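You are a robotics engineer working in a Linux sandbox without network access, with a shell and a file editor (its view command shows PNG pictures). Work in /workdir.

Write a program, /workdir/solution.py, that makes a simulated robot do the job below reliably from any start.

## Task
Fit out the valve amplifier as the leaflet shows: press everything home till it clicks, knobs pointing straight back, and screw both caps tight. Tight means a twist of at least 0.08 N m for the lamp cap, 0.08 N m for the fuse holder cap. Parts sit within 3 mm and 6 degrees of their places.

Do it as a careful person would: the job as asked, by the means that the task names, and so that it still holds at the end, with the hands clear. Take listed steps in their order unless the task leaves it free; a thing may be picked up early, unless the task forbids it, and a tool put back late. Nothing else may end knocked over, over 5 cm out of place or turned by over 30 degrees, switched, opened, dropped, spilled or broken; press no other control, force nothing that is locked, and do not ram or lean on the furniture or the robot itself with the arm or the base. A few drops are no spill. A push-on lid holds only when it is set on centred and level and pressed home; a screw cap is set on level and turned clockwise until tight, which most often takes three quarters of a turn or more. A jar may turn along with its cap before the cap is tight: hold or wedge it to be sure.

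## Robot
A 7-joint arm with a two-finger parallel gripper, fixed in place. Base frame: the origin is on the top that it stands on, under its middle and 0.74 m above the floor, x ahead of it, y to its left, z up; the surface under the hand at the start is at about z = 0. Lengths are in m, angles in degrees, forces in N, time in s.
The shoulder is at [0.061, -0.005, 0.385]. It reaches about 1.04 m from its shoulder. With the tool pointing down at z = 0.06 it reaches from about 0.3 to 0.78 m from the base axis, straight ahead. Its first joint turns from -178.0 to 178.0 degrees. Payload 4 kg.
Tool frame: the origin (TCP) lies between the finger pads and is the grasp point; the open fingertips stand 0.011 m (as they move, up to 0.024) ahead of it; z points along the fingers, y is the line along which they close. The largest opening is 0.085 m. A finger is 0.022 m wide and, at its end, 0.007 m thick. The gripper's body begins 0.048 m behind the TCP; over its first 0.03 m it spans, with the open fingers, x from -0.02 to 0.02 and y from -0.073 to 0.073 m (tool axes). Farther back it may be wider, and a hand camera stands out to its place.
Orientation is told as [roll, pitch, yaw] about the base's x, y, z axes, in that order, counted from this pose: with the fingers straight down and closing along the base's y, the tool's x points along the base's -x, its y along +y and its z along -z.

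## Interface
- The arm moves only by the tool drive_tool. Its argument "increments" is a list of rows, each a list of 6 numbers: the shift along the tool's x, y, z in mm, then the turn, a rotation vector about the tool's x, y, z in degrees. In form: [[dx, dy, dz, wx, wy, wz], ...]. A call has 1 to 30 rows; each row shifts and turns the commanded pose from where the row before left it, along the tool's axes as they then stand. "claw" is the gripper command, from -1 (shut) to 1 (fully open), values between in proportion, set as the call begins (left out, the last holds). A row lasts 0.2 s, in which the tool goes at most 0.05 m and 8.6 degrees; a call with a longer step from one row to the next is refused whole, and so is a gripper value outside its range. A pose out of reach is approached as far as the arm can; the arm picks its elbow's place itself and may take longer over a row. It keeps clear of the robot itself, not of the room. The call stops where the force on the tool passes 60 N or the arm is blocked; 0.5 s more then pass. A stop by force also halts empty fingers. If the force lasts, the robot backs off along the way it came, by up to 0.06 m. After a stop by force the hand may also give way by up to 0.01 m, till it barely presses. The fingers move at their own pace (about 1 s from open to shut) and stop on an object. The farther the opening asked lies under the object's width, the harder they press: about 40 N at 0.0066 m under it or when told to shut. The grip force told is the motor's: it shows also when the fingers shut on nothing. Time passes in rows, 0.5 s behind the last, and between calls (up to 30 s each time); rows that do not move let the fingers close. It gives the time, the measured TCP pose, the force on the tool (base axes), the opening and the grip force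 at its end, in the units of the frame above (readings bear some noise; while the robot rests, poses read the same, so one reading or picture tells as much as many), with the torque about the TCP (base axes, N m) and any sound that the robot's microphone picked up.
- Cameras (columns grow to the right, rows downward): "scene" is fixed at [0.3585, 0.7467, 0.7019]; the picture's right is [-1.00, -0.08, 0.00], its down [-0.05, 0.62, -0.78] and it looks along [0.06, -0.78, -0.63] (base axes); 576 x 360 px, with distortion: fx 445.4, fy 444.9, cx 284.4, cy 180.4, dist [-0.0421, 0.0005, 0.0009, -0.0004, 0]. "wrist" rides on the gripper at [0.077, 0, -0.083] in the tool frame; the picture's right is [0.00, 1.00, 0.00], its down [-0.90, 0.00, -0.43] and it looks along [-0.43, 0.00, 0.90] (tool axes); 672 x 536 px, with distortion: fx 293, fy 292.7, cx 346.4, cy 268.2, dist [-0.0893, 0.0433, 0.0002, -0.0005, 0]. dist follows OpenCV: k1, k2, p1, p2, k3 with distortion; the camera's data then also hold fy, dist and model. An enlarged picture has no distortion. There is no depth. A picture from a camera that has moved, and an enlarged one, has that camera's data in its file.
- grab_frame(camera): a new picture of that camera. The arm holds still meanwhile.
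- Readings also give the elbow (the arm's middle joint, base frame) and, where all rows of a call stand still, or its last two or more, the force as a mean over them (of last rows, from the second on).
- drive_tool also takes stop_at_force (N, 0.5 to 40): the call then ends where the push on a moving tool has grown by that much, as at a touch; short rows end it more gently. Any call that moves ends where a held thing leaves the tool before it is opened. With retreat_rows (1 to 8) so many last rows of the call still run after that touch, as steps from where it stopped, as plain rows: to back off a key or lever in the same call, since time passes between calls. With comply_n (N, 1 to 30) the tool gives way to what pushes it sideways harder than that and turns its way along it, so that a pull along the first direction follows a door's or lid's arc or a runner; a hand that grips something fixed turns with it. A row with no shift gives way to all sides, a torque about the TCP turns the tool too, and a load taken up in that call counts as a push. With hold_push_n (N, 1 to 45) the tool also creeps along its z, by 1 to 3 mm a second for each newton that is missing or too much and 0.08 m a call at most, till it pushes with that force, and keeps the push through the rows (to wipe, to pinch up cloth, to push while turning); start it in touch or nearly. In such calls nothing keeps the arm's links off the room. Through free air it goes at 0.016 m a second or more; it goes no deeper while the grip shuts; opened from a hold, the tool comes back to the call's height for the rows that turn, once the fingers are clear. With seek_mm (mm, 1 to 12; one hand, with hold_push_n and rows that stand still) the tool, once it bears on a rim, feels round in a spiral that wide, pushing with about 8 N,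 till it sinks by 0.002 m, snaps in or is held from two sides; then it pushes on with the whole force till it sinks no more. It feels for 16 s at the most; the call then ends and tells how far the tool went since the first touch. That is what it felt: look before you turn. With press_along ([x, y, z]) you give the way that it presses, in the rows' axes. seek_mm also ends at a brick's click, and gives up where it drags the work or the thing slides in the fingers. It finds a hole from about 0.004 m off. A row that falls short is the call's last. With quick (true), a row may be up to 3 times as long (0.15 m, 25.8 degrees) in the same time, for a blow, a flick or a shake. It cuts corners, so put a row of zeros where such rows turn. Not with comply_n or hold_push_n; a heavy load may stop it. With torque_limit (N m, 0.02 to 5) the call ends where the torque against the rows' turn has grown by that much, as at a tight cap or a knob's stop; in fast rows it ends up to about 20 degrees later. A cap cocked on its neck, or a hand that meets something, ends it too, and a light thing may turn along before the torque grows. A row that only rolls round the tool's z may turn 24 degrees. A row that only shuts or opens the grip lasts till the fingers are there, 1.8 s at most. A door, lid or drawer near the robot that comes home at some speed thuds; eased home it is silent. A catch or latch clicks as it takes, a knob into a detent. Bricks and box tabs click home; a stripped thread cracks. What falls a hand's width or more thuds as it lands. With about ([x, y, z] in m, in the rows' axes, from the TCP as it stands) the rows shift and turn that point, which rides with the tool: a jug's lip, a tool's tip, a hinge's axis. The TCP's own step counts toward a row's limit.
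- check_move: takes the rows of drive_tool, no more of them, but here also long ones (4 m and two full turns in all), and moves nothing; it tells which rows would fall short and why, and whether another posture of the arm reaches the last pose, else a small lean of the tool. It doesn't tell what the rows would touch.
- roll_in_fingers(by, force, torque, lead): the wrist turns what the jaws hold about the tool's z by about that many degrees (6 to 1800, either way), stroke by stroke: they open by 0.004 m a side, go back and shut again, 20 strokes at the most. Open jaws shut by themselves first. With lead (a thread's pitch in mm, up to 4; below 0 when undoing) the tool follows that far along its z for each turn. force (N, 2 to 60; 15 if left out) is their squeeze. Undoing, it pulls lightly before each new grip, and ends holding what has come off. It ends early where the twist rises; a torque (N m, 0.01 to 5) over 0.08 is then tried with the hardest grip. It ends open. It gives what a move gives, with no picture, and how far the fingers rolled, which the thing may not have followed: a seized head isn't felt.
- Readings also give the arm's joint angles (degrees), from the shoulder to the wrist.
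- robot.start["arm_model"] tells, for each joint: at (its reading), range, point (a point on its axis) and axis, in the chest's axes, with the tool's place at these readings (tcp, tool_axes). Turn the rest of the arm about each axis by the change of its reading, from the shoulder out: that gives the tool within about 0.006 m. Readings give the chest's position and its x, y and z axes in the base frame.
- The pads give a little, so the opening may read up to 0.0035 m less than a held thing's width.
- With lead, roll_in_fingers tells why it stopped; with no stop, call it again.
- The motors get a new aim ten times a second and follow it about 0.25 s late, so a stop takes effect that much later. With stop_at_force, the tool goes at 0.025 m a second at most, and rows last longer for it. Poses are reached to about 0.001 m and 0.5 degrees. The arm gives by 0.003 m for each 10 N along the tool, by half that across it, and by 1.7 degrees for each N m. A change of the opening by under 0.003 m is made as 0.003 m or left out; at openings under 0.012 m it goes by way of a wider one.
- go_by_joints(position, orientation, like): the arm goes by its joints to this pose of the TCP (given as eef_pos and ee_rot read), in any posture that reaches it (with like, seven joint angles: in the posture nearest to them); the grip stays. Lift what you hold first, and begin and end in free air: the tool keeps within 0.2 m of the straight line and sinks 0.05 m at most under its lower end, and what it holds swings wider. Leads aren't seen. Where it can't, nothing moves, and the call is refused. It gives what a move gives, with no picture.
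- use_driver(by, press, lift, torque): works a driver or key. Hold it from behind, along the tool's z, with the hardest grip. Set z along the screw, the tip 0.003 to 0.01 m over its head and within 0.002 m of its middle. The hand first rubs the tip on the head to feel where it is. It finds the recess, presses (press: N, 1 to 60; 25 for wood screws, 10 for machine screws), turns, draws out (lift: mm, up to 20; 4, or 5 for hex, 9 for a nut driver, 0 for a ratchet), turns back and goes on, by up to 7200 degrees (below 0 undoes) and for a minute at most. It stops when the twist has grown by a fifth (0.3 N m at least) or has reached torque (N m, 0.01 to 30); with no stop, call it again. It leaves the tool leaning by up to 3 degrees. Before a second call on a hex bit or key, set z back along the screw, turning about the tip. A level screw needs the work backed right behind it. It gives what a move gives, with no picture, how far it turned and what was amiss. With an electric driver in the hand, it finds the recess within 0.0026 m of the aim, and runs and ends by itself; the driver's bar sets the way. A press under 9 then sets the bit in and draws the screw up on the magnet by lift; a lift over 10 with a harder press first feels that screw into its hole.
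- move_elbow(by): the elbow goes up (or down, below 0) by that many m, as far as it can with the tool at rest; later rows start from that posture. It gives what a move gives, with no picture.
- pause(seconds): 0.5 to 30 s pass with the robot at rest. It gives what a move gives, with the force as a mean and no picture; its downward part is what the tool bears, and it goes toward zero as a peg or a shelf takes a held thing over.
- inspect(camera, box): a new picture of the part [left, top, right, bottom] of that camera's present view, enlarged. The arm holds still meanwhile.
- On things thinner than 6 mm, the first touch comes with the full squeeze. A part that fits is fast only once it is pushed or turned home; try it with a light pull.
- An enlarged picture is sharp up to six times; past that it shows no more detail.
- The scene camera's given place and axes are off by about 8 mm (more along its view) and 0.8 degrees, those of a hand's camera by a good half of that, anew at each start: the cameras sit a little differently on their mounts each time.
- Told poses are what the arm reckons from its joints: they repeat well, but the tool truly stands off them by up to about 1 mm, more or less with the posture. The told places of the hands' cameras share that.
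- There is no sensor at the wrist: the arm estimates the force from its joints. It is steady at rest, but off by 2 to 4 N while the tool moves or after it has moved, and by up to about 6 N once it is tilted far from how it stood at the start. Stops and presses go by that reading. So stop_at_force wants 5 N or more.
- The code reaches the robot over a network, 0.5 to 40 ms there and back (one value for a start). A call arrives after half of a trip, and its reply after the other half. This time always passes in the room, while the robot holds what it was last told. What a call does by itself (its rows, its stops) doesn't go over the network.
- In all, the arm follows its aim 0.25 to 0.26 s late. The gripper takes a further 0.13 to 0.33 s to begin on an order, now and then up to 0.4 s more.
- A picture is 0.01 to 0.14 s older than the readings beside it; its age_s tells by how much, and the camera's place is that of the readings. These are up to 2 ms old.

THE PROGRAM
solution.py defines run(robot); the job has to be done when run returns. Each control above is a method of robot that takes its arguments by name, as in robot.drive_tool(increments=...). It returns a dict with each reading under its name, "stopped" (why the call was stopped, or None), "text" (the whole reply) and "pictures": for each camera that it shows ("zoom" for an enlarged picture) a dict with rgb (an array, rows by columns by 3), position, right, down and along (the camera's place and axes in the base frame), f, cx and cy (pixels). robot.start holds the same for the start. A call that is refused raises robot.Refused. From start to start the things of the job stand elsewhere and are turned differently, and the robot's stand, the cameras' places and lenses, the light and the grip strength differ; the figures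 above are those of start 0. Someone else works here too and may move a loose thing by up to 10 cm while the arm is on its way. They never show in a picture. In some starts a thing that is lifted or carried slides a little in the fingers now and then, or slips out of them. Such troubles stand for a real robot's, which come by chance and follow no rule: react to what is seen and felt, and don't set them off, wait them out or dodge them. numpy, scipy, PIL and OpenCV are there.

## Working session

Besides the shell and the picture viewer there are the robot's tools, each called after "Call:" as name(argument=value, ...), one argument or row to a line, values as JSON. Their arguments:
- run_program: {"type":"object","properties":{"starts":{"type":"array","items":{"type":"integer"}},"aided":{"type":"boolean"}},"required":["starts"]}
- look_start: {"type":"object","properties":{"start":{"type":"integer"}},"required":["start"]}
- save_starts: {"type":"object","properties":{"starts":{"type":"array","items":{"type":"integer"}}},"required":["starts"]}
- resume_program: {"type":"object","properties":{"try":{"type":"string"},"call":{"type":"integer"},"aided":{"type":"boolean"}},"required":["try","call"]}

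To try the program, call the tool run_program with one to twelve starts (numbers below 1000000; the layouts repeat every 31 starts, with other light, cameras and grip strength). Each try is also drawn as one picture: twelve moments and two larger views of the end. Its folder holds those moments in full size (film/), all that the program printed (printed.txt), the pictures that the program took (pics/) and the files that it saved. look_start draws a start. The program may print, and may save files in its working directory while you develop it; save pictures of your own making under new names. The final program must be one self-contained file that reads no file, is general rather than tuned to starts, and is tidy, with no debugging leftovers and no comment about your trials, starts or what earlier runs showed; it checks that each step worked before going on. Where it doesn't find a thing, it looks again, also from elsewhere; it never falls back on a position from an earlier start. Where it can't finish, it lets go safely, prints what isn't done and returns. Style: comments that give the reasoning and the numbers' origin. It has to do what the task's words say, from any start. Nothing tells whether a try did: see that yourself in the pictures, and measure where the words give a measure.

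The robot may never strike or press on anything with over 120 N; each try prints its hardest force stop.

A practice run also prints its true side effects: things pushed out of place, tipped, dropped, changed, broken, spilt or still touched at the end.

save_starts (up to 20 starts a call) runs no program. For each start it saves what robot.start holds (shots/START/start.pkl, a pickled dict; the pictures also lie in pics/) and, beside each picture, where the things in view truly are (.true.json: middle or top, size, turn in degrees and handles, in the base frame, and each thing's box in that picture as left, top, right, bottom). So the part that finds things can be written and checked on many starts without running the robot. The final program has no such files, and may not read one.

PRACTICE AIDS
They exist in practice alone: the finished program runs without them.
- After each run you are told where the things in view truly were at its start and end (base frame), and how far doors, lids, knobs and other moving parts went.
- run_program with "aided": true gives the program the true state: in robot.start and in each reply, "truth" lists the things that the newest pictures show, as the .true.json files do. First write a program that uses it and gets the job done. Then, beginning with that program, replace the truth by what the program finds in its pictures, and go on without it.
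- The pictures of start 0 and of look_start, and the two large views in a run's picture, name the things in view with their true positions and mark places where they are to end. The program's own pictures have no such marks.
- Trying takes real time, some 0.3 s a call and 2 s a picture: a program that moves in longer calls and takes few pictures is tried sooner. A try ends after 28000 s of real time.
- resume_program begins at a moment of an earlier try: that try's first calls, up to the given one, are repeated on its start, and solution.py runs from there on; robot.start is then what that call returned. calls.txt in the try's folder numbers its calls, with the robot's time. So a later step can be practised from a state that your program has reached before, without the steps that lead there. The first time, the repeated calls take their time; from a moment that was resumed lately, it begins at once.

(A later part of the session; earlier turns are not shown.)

```bash
cd /workdir; cat src/57_finding.py src/60_motion.py
```

```text
# --------------------------------------------------------------------------------------
# Finding parts
# --------------------------------------------------------------------------------------

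UPSIDE_DOWN = about(Y, 180.0)


def end_for_end(kind, pose):
    return pose @ Pose([0, 0, kind.length * MM], UPSIDE_DOWN)


def part_edges(kind, others):
    """The `edges` function of fit_edges for a part; what is in sight is worked out once."""
    in_view = {}

    def edges(picture, pose):
        if picture not in in_view:
            points, tangents = kind.edges(pose.local(picture.pose.pos))
            shown = in_sight([kind.shape(pose)] + others, pose.place(points), picture.pose.pos)
            in_view[picture] = points[shown], tangents[shown]
        return in_view[picture]
    return edges


def tint_share(pictures, kind, pose, others):
    """How far the faces that the pictures show have the kind's colours (0 to 1). Shiny faces
    mirror the bench where they are seen at a slant, so those count for little."""
    points, normals, bands = (column[::5] for column in kind.skin)
    points, normals, bands = pose.place(points), normals @ pose.rot.T, bands[:, 0]
    found, total = np.zeros((2, len(kind.bands)))
    for picture in pictures:
        px, facing = picture.project(points), dot(normals, unit(picture.pose.pos - points))
        use = np.flatnonzero((facing > 0.2) & (bands >= 0) & picture.shows(px))
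        if len(use):
            use = use[in_sight([kind.shape(pose)] + others, points[use], picture.pose.pos)]
            tints = sample(picture.tints, px[use]) / 255
            for band, (tint, _, _) in enumerate(kind.bands):
                weight = facing[use] ** 3 * (bands[use] == band)
                found[band] += weight @ tints[:, tint]
                total[band] += weight.sum()
    weight = np.sqrt(total)
    return float(np.sqrt(found / np.maximum(total, 1e-9)) @ weight / max(weight.sum(), 1e-9)) ** 2


@dataclass
class Sighting:
    part: Part
    edges: float  # the share of its edges that the pictures show
    tints: float  # the share of its faces that have the right colour

    @property
    def score(self):
        return self.edges * self.tints


def fit_part(pictures, kind, pose, others, shift=2.0, rise=0.3, lean=0.5, swing=5.0):
    """Fits a part to pictures, from a pose whose place is known to about `shift` and `rise` (mm)
    and whose slope and yaw are known to about `lean` and `swing`."""
    part = Part(kind, pose)
    across = unit(np.cross(UP, pose.axis)) if part.lying else X
    axes = np.array([across * lean, UP * swing if part.lying else Y * lean])

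    def moved(x):
        return pose.turned(turn(x[3:] @ axes), part.middle).shifted(x[:3] * MM)

    x, support = fit_edges(pictures, lambda x, picture: (moved(x), picture.pose), part_edges(kind, others),
                           [shift, shift, rise, 1, 1], (3 * shift, 1, 0.6, 0.6), search=True)
    return Sighting(Part(kind, moved(x)), support, tint_share(pictures, kind, moved(x), others))


def fit_either_way(pictures, kind, pose, bench, others):
    """Fits a part from a rough pose, with either end as its top."""
    fits = []
    for way in (pose, end_for_end(kind, pose)):
        rough = fit_part(pictures, kind, way, [], shift=2.5, rise=1, lean=3, swing=8).part
        if rough.lying:
            way = bench.lay_down(kind, rough.middle, bearing(rough.pose.axis))
            fits.append(fit_part(pictures, kind, way, others, shift=1, rise=0.7, lean=3, swing=3))
        else:
            fits.append(fit_part(pictures, kind, way, others))
    return max(fits, key=lambda fit: fit.score)


def fit_held(picture, load, grip_height, slide):
    """Fits a part to a picture of it in the hand. Between the pads it can only slide, mostly
    along its axis (by about `slide` mm), and swivel about the line along which they close."""
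    pose = picture.tool @ load.pose
    closing, pivot = picture.tool.rot[:, 1], pose.place([0, 0, grip_height])
    axes = np.array([pose.axis, np.cross(closing, pose.axis), closing])

    def moved(x):
        return pose.turned(turn(x[3] * closing), pivot).shifted(x[:3] @ axes * MM)

    x, support = fit_edges([picture], lambda x, picture: (moved(x), picture.pose), part_edges(load.kind, []),
                           [slide, 1, 0.25, 3], (2 * slide + 2, 0.8, 0.5, 0.4), search=True)
    return Sighting(Part(load.kind, moved(x)), support, tint_share([picture], load.kind, moved(x), []))


def along_pointer(picture, pose):
    """A knob's pose turned so that x lies along the white bar on its top; None if none is seen.
    The bar's own direction is used, because 0.3 mm of error in the middle would make 3 degrees."""
    light = picture.tone().mean(-1)

    def contrast(angles, asides):
        """How much lighter it is just inside both long sides of a bar 1.6 mm wide than outside."""
        along, across = heading(angles)[:, None, None], heading(angles + 90)[:, None, None]
        points = (np.arange(2.5, 8.3, 0.25)[:, None] * along + UP * (KNOB.length + 0.3)
                  + (asides[:, None] + [-1.05, -0.55, 0.55, 1.05])[..., None, None] * across)
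        seen = sample(light, picture.project(pose.place(points * MM)))
        return np.sqrt(np.maximum(seen[:, [1, 2]] - seen[:, [0, 3]], 0)).mean(-1).prod(-1)

    angles, asides = grid(np.arange(0, 360, 3), np.arange(-1.2, 1.3, 0.15))
    rough = angles[contrast(angles, asides).argmax()]
    angles, asides = grid(rough + np.arange(-12, 12.1, 0.3), np.arange(-1.6, 1.61, 0.04))
    scores = contrast(angles, asides)
    if scores.max() < 0.35 or unit(picture.pose.pos - pose.pos) @ pose.axis < 0.3:
        return None
    return pose @ Pose(rot=about(UP, angles[scores > 0.9 * scores.max()].mean()))


def sharpest(pictures, point):
    """The pictures that show a point, the most detailed first."""
    return sorted((p for p in pictures if p.shows(p.project(point))), key=lambda p: p.pixel_size(point))


class TintMap:
    """The tints over a plan of the bench, as the mean of all pictures in which nothing known is
    in the way. A thing shows sharply only in the layer at its own height."""
    STEP = 6 * MM

    def __init__(self, pictures, plan, bench):
        self.pictures, self.plan, self.bench = pictures, plan, bench
        self.ground = bench.ground(np.dstack([plan.xy, 0 * plan.xy[..., 0]]))
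        # A fixture's body hides only what is lower. All else that is known is left out altogether.
        bodies = [solid for fixture, pose in bench.poses.items() for solid in fixture.slabs(pose)]
        known = [solid.corners() for solid in bench.things() if isinstance(solid, Rod)]
        self.covers = []  # for each pixel, the height below which it shows nothing of use
        for picture in pictures:
            cover = np.full(picture.open.shape, -1, np.float32)
            for box in sorted(bodies, key=lambda box: box.top):
                cover[picture.covered([box.corners()], 0) > 0] = box.top
            cover[picture.covered(known + [ROBOT_STAND[0].corners()], MM) > 0] = 1
            self.covers.append(cover)
        self.layer = functools.cache(self.layer)

    def layer(self, level):
        """Tints (0 to 1) this many steps above the ground, and how many pictures show each cell."""
        points = np.dstack([self.plan.xy, self.ground + level * self.STEP])
        total, views = 0, 0
        for picture, cover in zip(self.pictures, self.covers):
            px = picture.project(points)
            seen = picture.shows(px) & (sample(cover, px) < points[..., 2] + MM)
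            total, views = total + sample(picture.tints, px) * (seen / 255)[..., None], views + seen
        return (total / np.maximum(views, min(1.5, len(self.pictures)))[..., None]).astype(np.float32), views

    def foreign(self, level, breadth):
        """Cells of the bare bench where all pictures show something unknown, at least so broad.
        Deep shade on wood looks like rust."""
        tints, views = self.layer(level)
        cells = ((tints[..., WOOD] + tints[..., RUST] < 0.2) & (views > 1)
                 & (self.ground < self.bench.level + MM))
        disc = cv2.getStructuringElement(cv2.MORPH_ELLIPSE, (int(breadth / self.plan.cell) | 1,) * 2)
        return cv2.morphologyEx(cells.astype(np.uint8), cv2.MORPH_OPEN, disc)

    def bare(self):
        """The squares in which nothing but the bench top is seen."""
        wood = (self.layer(0)[0][..., WOOD] > 0.6) & (self.ground < self.bench.level + MM)
        squares, hits = np.unique(np.round(self.plan.xy[wood] / SQUARE), axis=0, return_counts=True)
        return set(map(tuple, squares[hits > 0.85 * (SQUARE / self.plan.cell) ** 2]))

    def mean_at(self, points, weights, tint):
        """For each cell, the weighted mean of a tint at these offsets from it."""
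        half = int(np.abs(points[:, :2]).max() / self.plan.cell) + 1
        column, row = np.round(points[:, :2] / self.plan.cell).astype(int).T + half
        levels, mean = np.round(points[:, 2] / self.STEP).astype(int), 0
        for level in np.unique(levels):
            kernel = np.zeros((2 * half + 1,) * 2, np.float32)
            np.add.at(kernel, (row, column), weights * (levels == level) / weights.sum())
            mean = mean + cv2.filter2D(self.layer(level)[0][..., tint], -1, kernel,
                                       borderType=cv2.BORDER_CONSTANT)
        return mean

    def match(self, kind, pose):
        """For each cell, how much it looks like the part in this pose: the right tints on the
        faces that look up, and no grey in a ring around them."""
        points, facing, bands = pose.place(kind.skin[0]), kind.skin[1] @ pose.rot[2], kind.skin[2][:, 0]
        uppermost = points[:, 2] > Part(kind, pose).middle[2]
        shares = [self.mean_at(points[use], facing[use] ** 2, tint)
                  for band, (tint, _, _) in enumerate(kind.bands)
                  if (use := (bands == band) & (facing > 0.5) & uppermost).any()]
        if not shares:
            return np.zeros_like(self.ground)
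        rim = np.abs(facing) < 0.3
        around = (points + 4 * MM * kind.skin[1] @ pose.rot.T)[rim & uppermost | rim & Part(kind, pose).lying]
        return np.prod(np.abs(shares), 0) ** (1 / len(shares)) - 0.7 * self.mean_at(around, np.ones(len(around)), GREY)

    def candidates(self, kind, most):
        """Rough poses at the likeliest places for a part: lying, upright or upside down."""
        lying = [Pose([0, 0, kind.radius * MM], about(UP, yaw) @ about(Y, 90.0))
                 @ Pose([0, 0, -kind.length / 2 * MM]) for yaw in np.arange(0, 360, 12.0)]
        found, cluttered = [], cv2.dilate(self.foreign(1, 0.04), np.ones((7, 7)))
        for poses, count in ((lying, most), ([Pose(), end_for_end(kind, Pose())], most // 2)):
            scores = np.array([self.match(kind, pose) for pose in poses])
            best = scores.max(0) * (1 - 0.4 * cluttered)  # plugs in the cable case look like valves
            cells = self.plan.peaks(scores.max(0) - 0.12, kind.radius * MM, 4 * count)
            for cell in sorted(cells, key=lambda cell: -best[cell])[:count]:
                pose = poses[scores[:, cell[0], cell[1]].argmax()]
                found.append((pose.shifted([*self.plan.xy[cell], self.ground[cell]]), best[cell]))
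        return found

    def sightings(self, kind, most=5):
        """The candidates for a part after fitting them either way round, best first."""
        others, found = self.bench.things(), []
        for pose, match in self.candidates(kind, most):
            pictures = sharpest(self.pictures, Part(kind, pose).middle)[:6]
            found.append(fit_either_way(pictures, kind, pose, self.bench, others))
            found[-1].tints *= match
        return sorted(found, key=lambda s: -s.score)


class Clutter:
    """A solid for whatever else lies about (the cloth, the cable case): the space that looks
    foreign from all sides, in three layers. None of it was seen to be taller than 45 mm."""
    LAYERS = ((1, 12 * MM), (3, 26 * MM), (5, 45 * MM))  # TintMap level, and top

    def __init__(self, tint_map):
        self.plan, self.level, cells, layers = tint_map.plan, tint_map.bench.level, 1, []
        for level, _ in self.LAYERS:
            cells = cells * tint_map.foreign(level, 9 * MM)
            layers.append(cv2.distanceTransform(1 - cells, cv2.DIST_L2, 5)
                          - cv2.distanceTransform(cells, cv2.DIST_L2, 5))
        self.aside = np.minimum(np.dstack(layers) * np.float32(self.plan.cell), 0.3)

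    def distance(self, points):
        index = self.plan.index(points)
        inside = np.clip(index, 0, self.plan.count - 1)
        beyond = norm(index - inside)[..., None] * self.plan.cell
        aside = np.maximum(sample(self.aside, inside), np.where(beyond > 0, beyond, -1))
        above = points[..., 2:] - self.level - [top for _, top in self.LAYERS]
        return functools.reduce(np.minimum, np.moveaxis(outside(aside, above), -1, 0))


# --------------------------------------------------------------------------------------
# Getting about, and looking
# --------------------------------------------------------------------------------------

TRAVEL_GAP = 14 * MM  # fast rows cut corners by some millimetres
# Heights (mm) that are kept above whatever is known: carried parts go low, since they may slip,
# but over a shield on the tray; looks stay over the valves in the rack, known yet or not.
CARRY_FLOOR, LOOK_FLOOR = 62, 100


def stacked(poses):
    return Pose(np.concatenate([p.pos.reshape(-1, 3) for p in poses]),
                np.concatenate([p.rot.reshape(-1, 3, 3) for p in poses]))


def straight_way(start, goal, step=0.01):
    rows = max(norm(goal.pos - start.pos) / step, norm(rotvec_of(start.rot.T @ goal.rot)) / 7, 1)
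    return start.toward(goal, np.linspace(0, 1, int(np.ceil(rows)) + 1)[1:])


def joint_way(q_start, q_goal):
    """Tool poses, a row apart, that all joints turning evenly would give."""
    fine = tool_pose(np.linspace(q_start, q_goal, 61))
    turned = norm(rotvec_of(np.swapaxes(fine.rot[:-1], 1, 2) @ fine.rot[1:]))
    rows = 60 * max(norm(np.diff(fine.pos, axis=0)).max() / 0.042, turned.max() / 7.5)
    return tool_pose(np.linspace(q_start, q_goal, int(rows) + 2)[1:])


class Mover:
    """Moves the hand, and what it holds, through free air."""

    def __init__(self, arm, bench):
        self.arm, self.bench = arm, bench
        self.load = None  # the part in the hand; its pose is in the tool's frame

    def balls(self):
        hand = hand_balls(round(self.arm.width, 3))
        if self.load is None:
            return hand
        load = self.load.kind.balls.copy()
        load[..., :3] = self.load.pose.place(load[..., :3])
        return np.concatenate([hand, load])

    def gaps(self, poses, floor=0):
        solids = self.bench.solids() + self.bench.leaflet_room() + [self.bench.all_below(floor)]
        return clearance(solids, poses, self.balls(), 2 * TRAVEL_GAP)

    def travel(self, goal, q_goal=None, floor=CARRY_FLOOR):
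        """Goes to a pose over the lowest way that is clear: up, across and down."""
        arm = self.arm
        if q_goal is None:
            q_goal, _ = posture(goal, arm.joints)
        start_gap, goal_gap = self.gaps(stacked([arm.tool, goal]))
        for height in np.arange(min(arm.tool.pos[2], goal.pos[2]), 0.62, 0.03):
            lifted, above = (p.shifted(UP * max(0, height - p.pos[2])) for p in (arm.tool, goal))
            q_lifted, q_above = posture(lifted, arm.joints)[0], posture(above, q_goal)[0]
            up, across, down = (straight_way(arm.tool, lifted, 0.03), joint_way(q_lifted, q_above),
                                straight_way(above, goal, 0.03))
            if (self.gaps(across, floor).min() >= TRAVEL_GAP
                    and self.gaps(up).min() > min(start_gap, TRAVEL_GAP) - 2 * MM
                    and self.gaps(down).min() > min(goal_gap, TRAVEL_GAP) - 2 * MM):
                break
        else:
            raise Trouble("no clear way")
        stopped = arm.follow([*up, *across[:-1], above])
        # Under rows the elbow and the wrist drift; go_by_joints puts them back.
        astray = np.abs(arm.joints - q_above).max() > 20 or norm(arm.tool.pos - above.pos) > 5 * MM
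        if astray and "force" not in (stopped or ""):
            swing = joint_way(arm.joints, q_above)
            sink = max(0, TRAVEL_GAP - self.gaps(swing).min())
            if sink > 0:
                arm.glide(arm.tool.shifted(UP * (sink + 0.02)))
                above = above.shifted(UP * (sink + 0.02))
            stopped = arm.set_posture(above, posture(above, q_goal)[0])
        if not stopped and norm(above.pos - goal.pos) > 1e-6:
            stopped = arm.glide(goal)
        if stopped or norm(arm.tool.pos - goal.pos) > 8 * MM:
            raise Trouble(f"the arm did not arrive: {stopped or 'it fell short'}")

    def rise(self, height=0.16):
        """Goes straight up till the TCP is at least this high."""
        tool = self.arm.tool
        if tool.pos[2] < height:
            self.arm.glide(tool.shifted(UP * (height - tool.pos[2])), 0.02)

    def look(self, point, distance, directions, spins=range(0, 360, 15), dips=(-24, -14, -4)):
        """Brings the camera to the handiest of the given directions from a point, aimed at it.
        `spins` turn the camera about its line of sight. `dips` put the point that many degrees
        below the picture's middle; the fingers begin at +12."""
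        directions = unit(np.reshape(directions, (-1, 3)))
        which, spin, dip = grid(range(len(directions)), spins, dips)
        away = directions[which.astype(int)]
        camera = Pose(point + distance * away, frame_along(away) @ about(UP, spin)
                      @ POINTING_DOWN @ about(UP, 90.0) @ about(X, dip))
        tools = camera @ CAMERA_MOUNT.inverse()
        q, cost = posture(tools, self.arm.joints)
        cost = cost + np.where(self.gaps(tools, LOOK_FLOOR) < TRAVEL_GAP + 2 * MM, np.inf, 0)
        best = cost.argmin()
        if not np.isfinite(cost[best]):
            raise Trouble("no place to look from")
        self.travel(tools[best], q[best], LOOK_FLOOR)
        self.arm.call("pause", seconds=0.5)  # a picture is older than its readings


def slanted(slant, bearings):
    """Unit vectors that lean from the upright toward these bearings."""
    slant = np.radians(slant)
    return np.sin(slant) * heading(np.asarray(bearings, float)) + np.cos(slant) * UP
```

```bash
cd /workdir; cat src/65_grips.py
```

```text
# --------------------------------------------------------------------------------------
# Choosing how to hold a part
# --------------------------------------------------------------------------------------

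SPINS = np.arange(0, 360, 15.0)  # of the hand about a part's axis
PAD_HALF, PAD_DEPTH = 11, 28     # mm of a finger's pad that are used
LEAST_MARGIN = 2 * MM            # between a part and each open finger
LEAST_GAP = 0.8 * MM             # between the hand and anything else


@dataclass
class Grips:
    """Ways to hold a kind of part: the tool's pose in the part's frame before any spin about its
    axis, the width held, and a cost that is 0 for a perfectly firm and sure grip."""
    pose: Pose
    width: np.ndarray
    cost: np.ndarray

    def __getitem__(self, index):
        return Grips(self.pose[index], self.width[index], self.cost[index])

    def tools(self, pose):
        """Tool poses (grip, spin) on a part at this pose."""
        return (pose @ Pose(rot=about(UP, SPINS)))[None] @ self.pose[:, None]

    @property
    def tilt(self):
        return angle_between(self.pose.axis, -UP)


@functools.cache
def side_grips(kind):
    """Grips across the part's width. The hand tilts about the line along which the fingers close:
    at 0 it comes over the part's top, at 90 from the side."""
    step = np.clip(kind.radius / 3.5, 1.2, 4)
    tilts = np.r_[0, np.outer((1, -1), [8, 15, 22, 30, 37, 45, 52, 60, 68, *range(75, 180, 15)]).ravel()]
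    tilt, out, up = grid(tilts, step * np.arange(-6, 7),
                         np.arange(0, kind.length + 8, max(step, kind.length / 16)))
    rot, tip = POINTING_DOWN @ about(Y, tilt), np.stack([out, 0 * out, up], -1)
    # How far each point of the part's axis lies inside the pad's outline.
    heights = np.arange(0.25, kind.length, 0.5)
    across, _, ahead = np.moveaxis((np.outer(heights, UP) - tip[:, None]) @ rot, -1, 0)
    inset = np.minimum(PAD_HALF - np.abs(across), -ahead)
    radii = kind.radius_at(heights)
    half = np.sqrt(np.maximum(radii ** 2 - np.minimum(inset + 0.7, 0) ** 2, 0)).max(1)
    touching = (inset > 0.8) & (-ahead < PAD_DEPTH) & (radii > half[:, None] - 0.45)
    contact, deepest = 0.5 * touching.sum(1), np.where(touching, inset, 0).max(1)
    off_middle = np.abs((touching @ heights) / np.maximum(touching.sum(1), 1) / kind.length - 0.55)
    cost = (2.5 * np.maximum(0, 1 - contact / min(1.3 * kind.radius + 3, 16)) ** 2
            + 2 * np.maximum(0, 1 - deepest / min(kind.radius, 7)) ** 2 + 1.5 * off_middle)
    width = np.round(2 * half) * MM
    grips = Grips(Pose(tip * MM, rot) @ Pose(-np.outer(tip_reach(width), UP)), width, cost)
    grips = grips[(contact >= 2.5) & (half > kind.radius - 2.3)]  # never by the pins
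    # The part's far end must not meet the knuckles.
    return grips[hand_gaps(kind.solids(Pose()), grips.pose, grips.width + 5 * MM, MM) > 0]


@functools.cache
def end_grips(kind):
    """Grips from end to end, for a part that lies too close to other things to be taken by its sides."""
    aside, depth = grid((0, -3, 3, -6, 6), (kind.radius * 0.4, kind.radius * 0.7))
    width = np.full(len(aside), kind.length * MM)
    pose = Pose([0, 0, kind.length / 2 * MM], about(X, 90.0)) @ Pose(
        np.stack([aside * MM, 0 * aside, depth * MM - tip_reach(width)], -1))
    return Grips(pose, width, 1 + np.abs(aside) / 6 + (1 - depth / kind.radius))[width < FULLY_OPEN - 3 * MM]


def hand_gaps(solids, tools, widths, enough, hopeless=0.0):
    gaps = np.zeros(len(tools))
    for width in np.unique(widths.round(3)):
        use = widths.round(3) == width
        gaps[use] = clearance(solids, tools[use], hand_balls(min(width, FULLY_OPEN)), enough, hopeless)
    return gaps


def tilt_cost(tilt):
    """A hand that comes from above presses best and leaves the part straightest."""
    return (tilt / 40) ** 2


def askew(tools):
    """How far from level the line is along which the fingers close."""
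    return np.abs(angle_between(tools.rot[..., 1], UP) - 90)


@dataclass
class Goal:
    """Where to let go of a part."""
    pose: Pose
    cost: float = 0.0
    seat: Seat = None  # the hole or shaft that it goes into or onto, if any

    @property
    def keyed(self):
        """Whether the part's turn about its own axis matters."""
        return self.seat is not None and self.seat.kind is KNOB


@dataclass
class Transfer:
    part: Part
    grip: Pose  # the tool in the part's frame
    width: float
    goals: list
    cost: float


class Planner:
    def __init__(self, bench):
        self.bench = bench
        self.failed = []  # tool poses at which a grasp went wrong

    def rate(self, tools, widths, *without):
        """The cost of having the hand at these poses (any array shape), open and shut."""
        bench, shape = self.bench, tools.pos.shape[:-1]
        tools, widths = stacked([tools]), np.broadcast_to(widths, shape).ravel()
        cost = np.where(tools.axis[:, 2] < -0.3, 0.0, np.inf)  # at most 72 degrees from upright
        solids = bench.solids(*without)
        slabs = [s for s in solids if isinstance(s, Box) and s.top < tools.pos[:, 2].min() - 5 * MM]
        others = [s for s in solids if s not in slabs]

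        def add(costs):
            use = np.flatnonzero(np.isfinite(cost))
            if len(use):
                cost[use] += costs(tools[use], widths[use])

        def nearness(solids, opened, ample, weight, least=LEAST_GAP):
            def costs(tools, widths):
                gaps = hand_gaps(solids, tools, widths + opened, ample, least)
                return np.where(gaps < least, np.inf, weight * np.minimum(1 - gaps / ample, 3) ** 2)
            return costs

        add(nearness(slabs, 0, 3 * MM, 1))
        add(nearness(others, 2 * LEAST_MARGIN, 7 * MM, 3))
        add(lambda tools, _: posture(tools)[1])
        add(nearness(others, 0, 2 * MM, 0))
        add(nearness(bench.leaflet_room(), 0, 20 * MM, 1, least=-np.inf))
        # Clutter is known only roughly, and cloth gives way, so nearing it merely costs.
        add(nearness(bench.clutter, 2 * LEAST_MARGIN, 6 * MM, 1, least=-np.inf))
        for pose in self.failed:
            alike = (norm(tools.pos - pose.pos) < 12 * MM) & (dot(tools.rot, pose.rot).sum(-1) > 2.85)
            cost += 3 * alike
        return cost.reshape(shape)

    def placings(self, grips, goal, *without):
        """Tool poses (grip, spin) that bring a part to a goal, and their costs."""
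        tools = grips.tools(goal.pose)
        return tools, (self.rate(tools, grips.width[:, None], *without) + goal.cost
                       + tilt_cost(angle_between(tools.axis, -UP)) + (askew(tools) / 10) ** 2)

    def transfer(self, part, goals, grips, limit, ignoring=None):
        """The cheapest way to take a part to one of the goals, or None if all cost over the limit."""
        if not goals or not self.liftable(part, ignoring):
            return None
        floor = grips.cost + min(goal.cost for goal in goals)
        if all(Part(part.kind, goal.pose).upright for goal in goals):
            floor = floor + tilt_cost(grips.tilt)
        best, order, size = None, np.argsort(floor), 400 if part.lying else 60
        for first in range(0, len(order), size):
            if floor[order[first]] > limit - 0.8:
                break
            batch, least = grips[order[first:first + size]], floor[order[first:first + size]]
            picks = batch.tools(part.pose)
            pick, sound = np.full(picks.pos.shape[:2], np.inf), askew(picks) < 36
            if sound.any():
                pick[sound] = self.rate(picks[sound], (batch.width[:, None] + 0 * SPINS)[sound], part, ignoring)
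            pick += (askew(picks) / 20) ** 2
            for goal in goals:
                use = np.flatnonzero(pick.min(1) + least < limit)
                use = use[np.argsort((pick.min(1) + least)[use])[:60]]
                if len(use):
                    place = self.placings(batch[use], goal, part, ignoring)[1]
                    total = (pick[use] + batch.cost[use, None]
                             + (place if goal.keyed else place.min(1, keepdims=True)))
                    grip, spin = np.unravel_index(total.argmin(), total.shape)
                    if total[grip, spin] < limit:
                        limit = total[grip, spin]
                        best = Transfer(part, part.pose.inverse() @ picks[use[grip], spin],
                                        batch.width[use[grip]], goals, limit)
        return best

    def liftable(self, part, ignoring):
        """Whether no other part lies over this one."""
        others = [solid for other in self.bench.parts if other not in (part, ignoring) and other.lying
                  for solid in other.kind.solids(other.pose)]
        gaps = clearance(others, part.pose.shifted(np.outer(np.arange(0, 30, 4) * MM, UP)), part.kind.balls)
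        return gaps.min() > min(gaps[0], 0) - 1.5 * MM

    def placing(self, load, width, goals):
        """The best of the goals for the part in the hand, and the tool's pose there."""
        grip = Grips(load.pose.inverse()[None], np.array([width]), np.zeros(1))
        options = []
        for goal in goals:
            tools, cost = self.placings(grip, goal)
            spin = 0 if goal.keyed else cost[0].argmin()
            options.append((cost[0, spin], goal, tools[0, spin]))
        cost, goal, tool = min(options, key=lambda option: option[0], default=(np.inf, None, None))
        if not np.isfinite(cost):
            raise Trouble(f"the {load.kind.name} cannot be put there as it is held")
        return goal, tool

    def seat_goals(self, seat):
        """A part that drops into its hole by itself may be let go early, a third of the way in."""
        heights = [seat.snug if seat.kind in CAPS else seat.home]
        if seat.kind in (FUSE, BULB):
            heights += list(np.arange(seat.home + 3, seat.mouth - seat.kind.length / 4.5, 3))
        return [Goal(self.bench.place(seat, z), 0.1 * (z - heights[0]), seat) for z in heights]

    def standing_goals(self, part):
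        """Places to stand a part on. The more slender it is, the better a hole in its store is."""
        kind, bench = part.kind, self.bench
        holes = [seat for seat in STORES if seat.kind is kind and seat.mouth > seat.home
                 and seat.fixture in bench.poses and bench.vacant(seat)]
        return ([goal for seat in holes[:2] for goal in self.seat_goals(seat)[::2]]
                + [Goal(Pose(point), kind.length / kind.radii[0] / 5) for point in self.free_places(part)])

    def lying_goals(self, part):
        """Places to lay a part on, turned so that it is easy to take and stand up afterwards."""
        poses = [self.bench.lay_down(part.kind, point, yaw)
                 for point in self.free_places(part) for yaw in range(0, 360, 30)]
        slanting = Pose([0, 0, 0.6 * part.kind.length * MM], POINTING_DOWN @ about(Y, np.array([45.0, -45.0])))
        grips = Grips(slanting @ Pose([0, 0, -0.028]), np.full(2, 2 * part.kind.radius * MM), np.zeros(2))
        goals = []
        for pose in poses:
            tools = grips.tools(pose)
            cost = self.rate(tools[askew(tools) < 5], grips.width[0], part).min()
            goals.append(Goal(pose, min(cost, 10)))
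        return sorted(goals, key=lambda goal: goal.cost)[:5]

    def free_places(self, part, count=3):
        """Open, level places within easy reach, the nearest to the part first."""
        bench = self.bench
        points = np.array([(*np.multiply(square, SQUARE), bench.level) for square in bench.bare]).reshape(-1, 3)
        room = distance_to(bench.things(part) + ROBOT_STAND + bench.clutter + bench.leaflet_room(),
                           points + UP * 6 * MM)
        reach = norm((points - SHOULDER)[:, :2])
        # Keep a hand's breadth from where no bench was seen: that may be its edge.
        inland = (norm(points[:, None] - points) < 2.2 * SQUARE).sum(1) >= 11
        cost = norm(points - part.middle) + 4 * np.maximum(0, 0.07 - room) + 2 * np.abs(reach - 0.42)
        cost[(room < 0.035) | ~inland] = np.inf
        places = []
        while len(places) < count and np.isfinite(cost).any():
            places.append(points[cost.argmin()])
            cost[norm(points - places[-1]) < 0.05] = np.inf
        return places

    def next_transfer(self, seat):
        """The next move toward filling a seat: straight there if the hand can, else by way of
        a place where the part is easier to take, else clearing away what is in the way.
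        A move by way of another place is charged for the further moves that it needs."""
        parts = sorted((part for part in self.bench.parts if part.kind is seat.kind and not part.seat),
                       key=lambda part: not part.upright)
        best, limit = None, 16.0
        for part in parts:
            if part.upright or seat.kind is not KNOB:  # else its pointer cannot be seen
                best = self.transfer(part, self.seat_goals(seat), side_grips(part.kind), limit) or best
                limit = best.cost if best else limit
        for part in parts:
            if limit > 4 and (detour := self.detour(part, limit)):
                best, limit = detour, detour.cost
        return best

    def detour(self, part, limit, ignoring=None):
        best = None
        for goals, grips, charge in ((self.standing_goals, side_grips, 2.5), (self.lying_goals, side_grips, 4),
                                     (self.lying_goals, end_grips, 4)):
            if limit > charge + 1 and (part.lying or grips is side_grips):
                found = self.transfer(part, goals(part), grips(part.kind), limit - charge, ignoring)
                if found:
                    found.cost += charge
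                    best, limit = found, found.cost
        return best

    def clearing_transfer(self, kind):
        """A move that takes away a neighbour which keeps the hand from a part of this kind."""
        loose = [part for part in self.bench.parts if not part.seat]
        for part in (part for part in loose if part.kind is kind):
            for other in sorted(loose, key=lambda other: norm(other.middle - part.middle))[1:4]:
                if norm(other.middle - part.middle) < 0.1 and self.detour(part, 14, other):
                    if transfer := self.detour(other, 16):
                        return transfer
        return None

    def stroke(self, part, wanted):
        """The best grip for turning a seated part clockwise by up to `wanted` degrees at a time:
        the tool's pose at the stroke's start, the width held and the stroke's angle."""
        grips = side_grips(part.kind)
        grips = grips[(grips.tilt < 40) & (grips.cost < grips.cost.min() + 0.7)]
        grips = grips[np.argsort(grips.cost + tilt_cost(grips.tilt) / 4)[:250]]
        tools = grips.tools(part.pose)
        cost = self.rate(tools, grips.width[:, None], part) + (grips.cost + tilt_cost(grips.tilt))[:, None]
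        q = posture(tools)[0]
        smooth = np.abs(q - np.roll(q, 1, 1)).max(-1) < 45  # no change of posture to the next spin
        worst, options = cost, []
        for steps in range(1, int(wanted / SPINS[1]) + 1):
            worst = np.maximum(worst, np.roll(cost, steps, 1))
            worst[~np.roll(smooth, steps - 1, 1)] = np.inf
            grip, spin = np.unravel_index(worst.argmin(), worst.shape)
            sweep = steps * SPINS[1]
            options.append((worst[grip, spin] + 4 * wanted / sweep, tools[grip, spin], grips.width[grip], sweep))
        cost, *best = min(options, key=lambda option: option[0])
        if not np.isfinite(cost):
            raise Trouble(f"the hand cannot turn the {part.kind.name}")
        return best
```

```bash
cd /workdir; cat src/70_survey.py
```

```text
# --------------------------------------------------------------------------------------
# Surveying the bench
# --------------------------------------------------------------------------------------

# Scores that tell a true fit from a chance one.
FIXTURE_SEEN, PART_SEEN, STRAY_SEEN = 0.45, 0.08, 0.2
CLOSE_RADIUS = 0.125  # of the ball that a close-up of an area takes in: a whole tray
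# Large parts are sought first, so that they are not taken for small ones.
SEARCH_ORDER = (RECTIFIER, POWER, SHIELD, PREAMP, LAMP_CAP, KNOB, FUSE_CAP, BULB, FUSE)


class Surveyor:
    """Keeps the bench's record true to what the wrist camera sees."""

    def __init__(self, mover):
        self.mover, self.arm, self.bench = mover, mover.arm, mover.bench

    def find_chassis(self):
        """Finds the chassis from high up, then calibrates the camera on it."""
        bench = self.bench
        for side in (15, 55, -25, 95, -65):
            middle = SHOULDER * [1, 1, 0] + 0.3 * heading(side)
            with contextlib.suppress(Trouble):
                self.mover.look(middle, 0.62, slanted(5, side), dips=[-12])
            pose, support = search_fixture([self.arm.picture()], CHASSIS, Plan(middle, 0.45, 3 * MM),
                                           bench.level, rise=5)
            if support > FIXTURE_SEEN:
                bench.move(CHASSIS, pose)
                if self.calibrate():
                    return
        raise Trouble("the chassis was not found")

    def calibrate(self):
        """Rolling the tool shows the camera's offset across it, leaning shows the offset along it."""
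        bench, row, pictures = self.bench, self.bench.row(), []
        for along, slant, side, roll in ((-60, 30, 180, -100), (0, 10, 0, -100), (60, 30, 0, 0),
                                         (0, 22, -90, 0), (-60, 30, 180, 100), (60, 25, 0, 100)):
            point = row.place(np.array([along, -15, CHASSIS.top]) * MM)
            sides = row.yaw + side + np.array([0, -30, 30, -60, 60])
            spins = bearing(point - SHOULDER) + 180 + roll + np.array([0, -20, 20, -40, 40])
            with contextlib.suppress(Trouble):
                self.mover.look(point, 0.28, slanted(slant, sides), spins)
                pictures.append(self.arm.picture())
        if len(pictures) < 4:
            return False
        mount_error, pose, support = calibrate(pictures, bench.poses[CHASSIS], bench.part_solids())
        if support < FIXTURE_SEEN:
            return False
        bench.move(CHASSIS, pose)
        bench.level = pose.pos[2]
        plate = np.vstack([picture.colours(CHASSIS.face(pose)) for picture in pictures])
        self.arm.calibration = Calibration(mount_error, tuple(np.median(plate, 0)))
        return True

    def views(self, point, radius, distance, slant, bearings, wide=True):
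        """Wide pictures and close-ups of the ball about a point, from each of the bearings."""
        wides, closes = [], []
        for side in bearings:
            try:
                self.mover.look(point, distance, slanted(slant, side + np.array([0, -20, 20])))
            except Dropped:
                raise
            except Trouble:
                continue
            wides += [self.arm.picture()] if wide else []
            closes.append(self.arm.close_up(point, radius))
        return wides, closes

    def missing(self):
        """How many parts of each kind are not accounted for."""
        known = self.bench.parts + [self.mover.load] * bool(self.mover.load)
        return (collections.Counter(seat.kind for seat in SEATS)
                - collections.Counter(part.kind for part in known))

    def places(self):
        """Where to look for things: beside the chassis's ends, on it, and then all around it."""
        for fixture, x in ((RACK, -0.32), (TRAY, 0.32)):
            yield self.bench.poses[fixture].pos if fixture in self.bench.poses else self.bench.row().place([x, 0, 0])
        for x, y in ((0, 0), (0.25, -0.25), (-0.25, -0.25), (0.3, 0.25), (-0.3, 0.25), (0.55, 0), (-0.55, 0)):
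            yield self.bench.row().place([x, y, 0])

    def search(self, first=None, needed=None):
        """Looks at one area after another till a part of the needed kind is known, or all parts."""
        def done():
            return not self.missing() or any(p.kind is needed and not p.seat for p in self.bench.parts)

        areas = []
        for point in itertools.chain([] if first is None else [first], self.places()):
            if areas and done():
                break
            if all(norm((point - plan.middle)[:2]) > 0.05 for _, plan in areas):
                areas += self.study(point)
            if RACK in self.bench.poses and TRAY in self.bench.poses:
                self.find_strays([area for area in areas if area[0]])
                areas = [([], plan) for _, plan in areas]

    def study(self, point):
        """Looks at an area from four sides, and checks the fixtures and the parts that belong there.
        Gives a list of the areas looked at: their pictures and their plans."""
        bench = self.bench
        point = np.r_[point[:2], bench.level + 0.015]
        wide, close = self.views(point, CLOSE_RADIUS, 0.31, 19, bench.row().yaw + np.array([45, 135, 225, 315]))
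        plan = Plan(point, 0.26, 2 * MM)
        if len(wide) < 2:
            return []
        moved = [fixture for fixture in (CHASSIS, RACK, TRAY) if self.locate(fixture, plan, wide, close)]
        for part in [part for part in bench.parts if not part.seat]:
            pictures = sharpest(close, part.middle)
            if len(pictures) > 2 and not self.confirm(part, pictures, lean=2):
                bench.parts.remove(part)
        for fixture in (RACK, TRAY):
            if fixture in bench.poses and norm((bench.poses[fixture].pos - point)[:2]) < 0.05:
                self.check_store(fixture, close)
        areas = [(wide + close, plan)]
        for fixture in moved:
            if norm((bench.poses[fixture].pos - point)[:2]) >= 0.05:
                areas += self.study(bench.poses[fixture].pos)
        return areas

    def locate(self, fixture, plan, wide, close):
        """Updates a fixture's pose if the pictures should show it. Tells whether it is newly there."""
        bench, old = self.bench, self.bench.poses.get(fixture)
        if old and norm((old.pos - plan.middle)[:2]) > 0.12 + max(fixture.size) / 2 * MM:
            return False
        others = [solid for other, pose in bench.poses.items() if other is not fixture
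                  for solid in other.solids(pose)] + bench.part_solids()
        pose, support = fit_fixture(wide, fixture, old, others) if old else (None, 0)
        anew = support < FIXTURE_SEEN or face_share(wide, fixture, pose) < 0.4
        if anew and fixture is CHASSIS:
            self.find_chassis()
            return False
        if anew:
            pose, support = search_fixture(wide, fixture, plan, bench.level, others)
            if support < FIXTURE_SEEN:
                return False
            if old and abs(wrap(pose.yaw - old.yaw)) > 90:  # the outline is alike both ways round
                pose = pose @ HALF_TURN
        if norm((pose.pos - plan.middle)[:2]) < 0.05:
            pose = fit_fixture(close, fixture, pose, others, shift=1)[0]
        bench.move(fixture, pose)
        return anew

    def check_store(self, fixture, pictures):
        """Looks for missing parts where they are kept. On first sight these also show which way
        round the fixture stands."""
        bench, trials = self.bench, []
        first_sight = not any(part.kind is seat.kind for part in bench.parts
                              for seat in STORES if seat.fixture is fixture)
        for pose in [bench.poses[fixture], bench.poses[fixture] @ HALF_TURN][:1 + first_sight]:
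            bench.poses[fixture] = pose
            seats = [seat for seat in STORES
                     if seat.fixture is fixture and self.missing()[seat.kind] and bench.vacant(seat)]
            # Parts lean a little in their holes, the slimmer the more.
            trials.append((pose, [fit_part(pictures, seat.kind, bench.place(seat, seat.home), bench.things(),
                                           lean=0.3 + (seat.mouth - seat.home) / seat.kind.radius)
                                  for seat in seats]))
        bench.poses[fixture], sightings = max(trials, key=lambda trial: sum(s.score for s in trial[1]))
        for sighting in sorted(sightings, key=lambda s: -s.score):
            if sighting.score > PART_SEEN and self.missing()[sighting.part.kind]:
                bench.parts.append(sighting.part)
                self.read_pointer(sighting.part, pictures)

    def find_strays(self, areas):
        """Finds missing parts anywhere in the areas, then notes what else lies there."""
        bench = self.bench
        for kind in SEARCH_ORDER:
            if not self.missing()[kind]:
                continue
            sightings = [s for area in areas for s in TintMap(*area, bench).sightings(kind)]
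            for sighting in sorted(sightings, key=lambda s: -s.score)[:self.missing()[kind] + 2]:
                taken = distance_to(bench.part_solids(), sighting.part.middle) < 0
                if self.missing()[kind] and sighting.score > PART_SEEN / 2 and not taken:
                    self.examine(sighting.part)
        for pictures, plan in areas:
            tint_map = TintMap(pictures, plan, bench)
            bench.clutter = [old for old in bench.clutter if norm(old.plan.middle - plan.middle) > 0.1]
            bench.clutter.append(Clutter(tint_map))
            bench.bare |= tint_map.bare()

    def examine(self, part):
        """Takes close looks at what may be a part, toward both its ends, and notes it if it is."""
        along = bearing(part.pose.axis) if part.lying else self.bench.row().yaw
        _, pictures = self.views(part.middle, 0.02 + part.kind.length / 2 * MM, 0.26, 35,
                                 along + np.array([0, 90, 180]), wide=False)
        if len(pictures) < 3:
            pictures += self.views(part.middle, 0.06, 0.3, 14, along + np.array([-70, 160, 20]), wide=False)[1]
        sighting = fit_either_way(pictures, part.kind, part.pose, self.bench, self.bench.things())
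        if sighting.score > STRAY_SEEN:
            self.bench.parts.append(sighting.part)
            self.read_pointer(sighting.part, pictures)

    def confirm(self, part, pictures, **spreads):
        """Whether the pictures show a known part about where it should be; refines its pose if so."""
        sighting = fit_part(pictures, part.kind, part.pose, self.bench.things(part), **spreads)
        if sighting.score > PART_SEEN:
            part.pose = sighting.part.pose
            self.read_pointer(part, pictures)
        return sighting.score > PART_SEEN

    def glance(self, part, **spreads):
        """The same from where the hand is."""
        return self.confirm(part, [self.arm.close_up(part.middle, 0.015 + part.kind.length / 2 * MM)], **spreads)

    @staticmethod
    def read_pointer(part, pictures):
        if part.kind is KNOB:
            poses = (along_pointer(picture, part.pose) for picture in sharpest(pictures, part.top))
            part.pose = next(filter(None, poses), part.pose)
```

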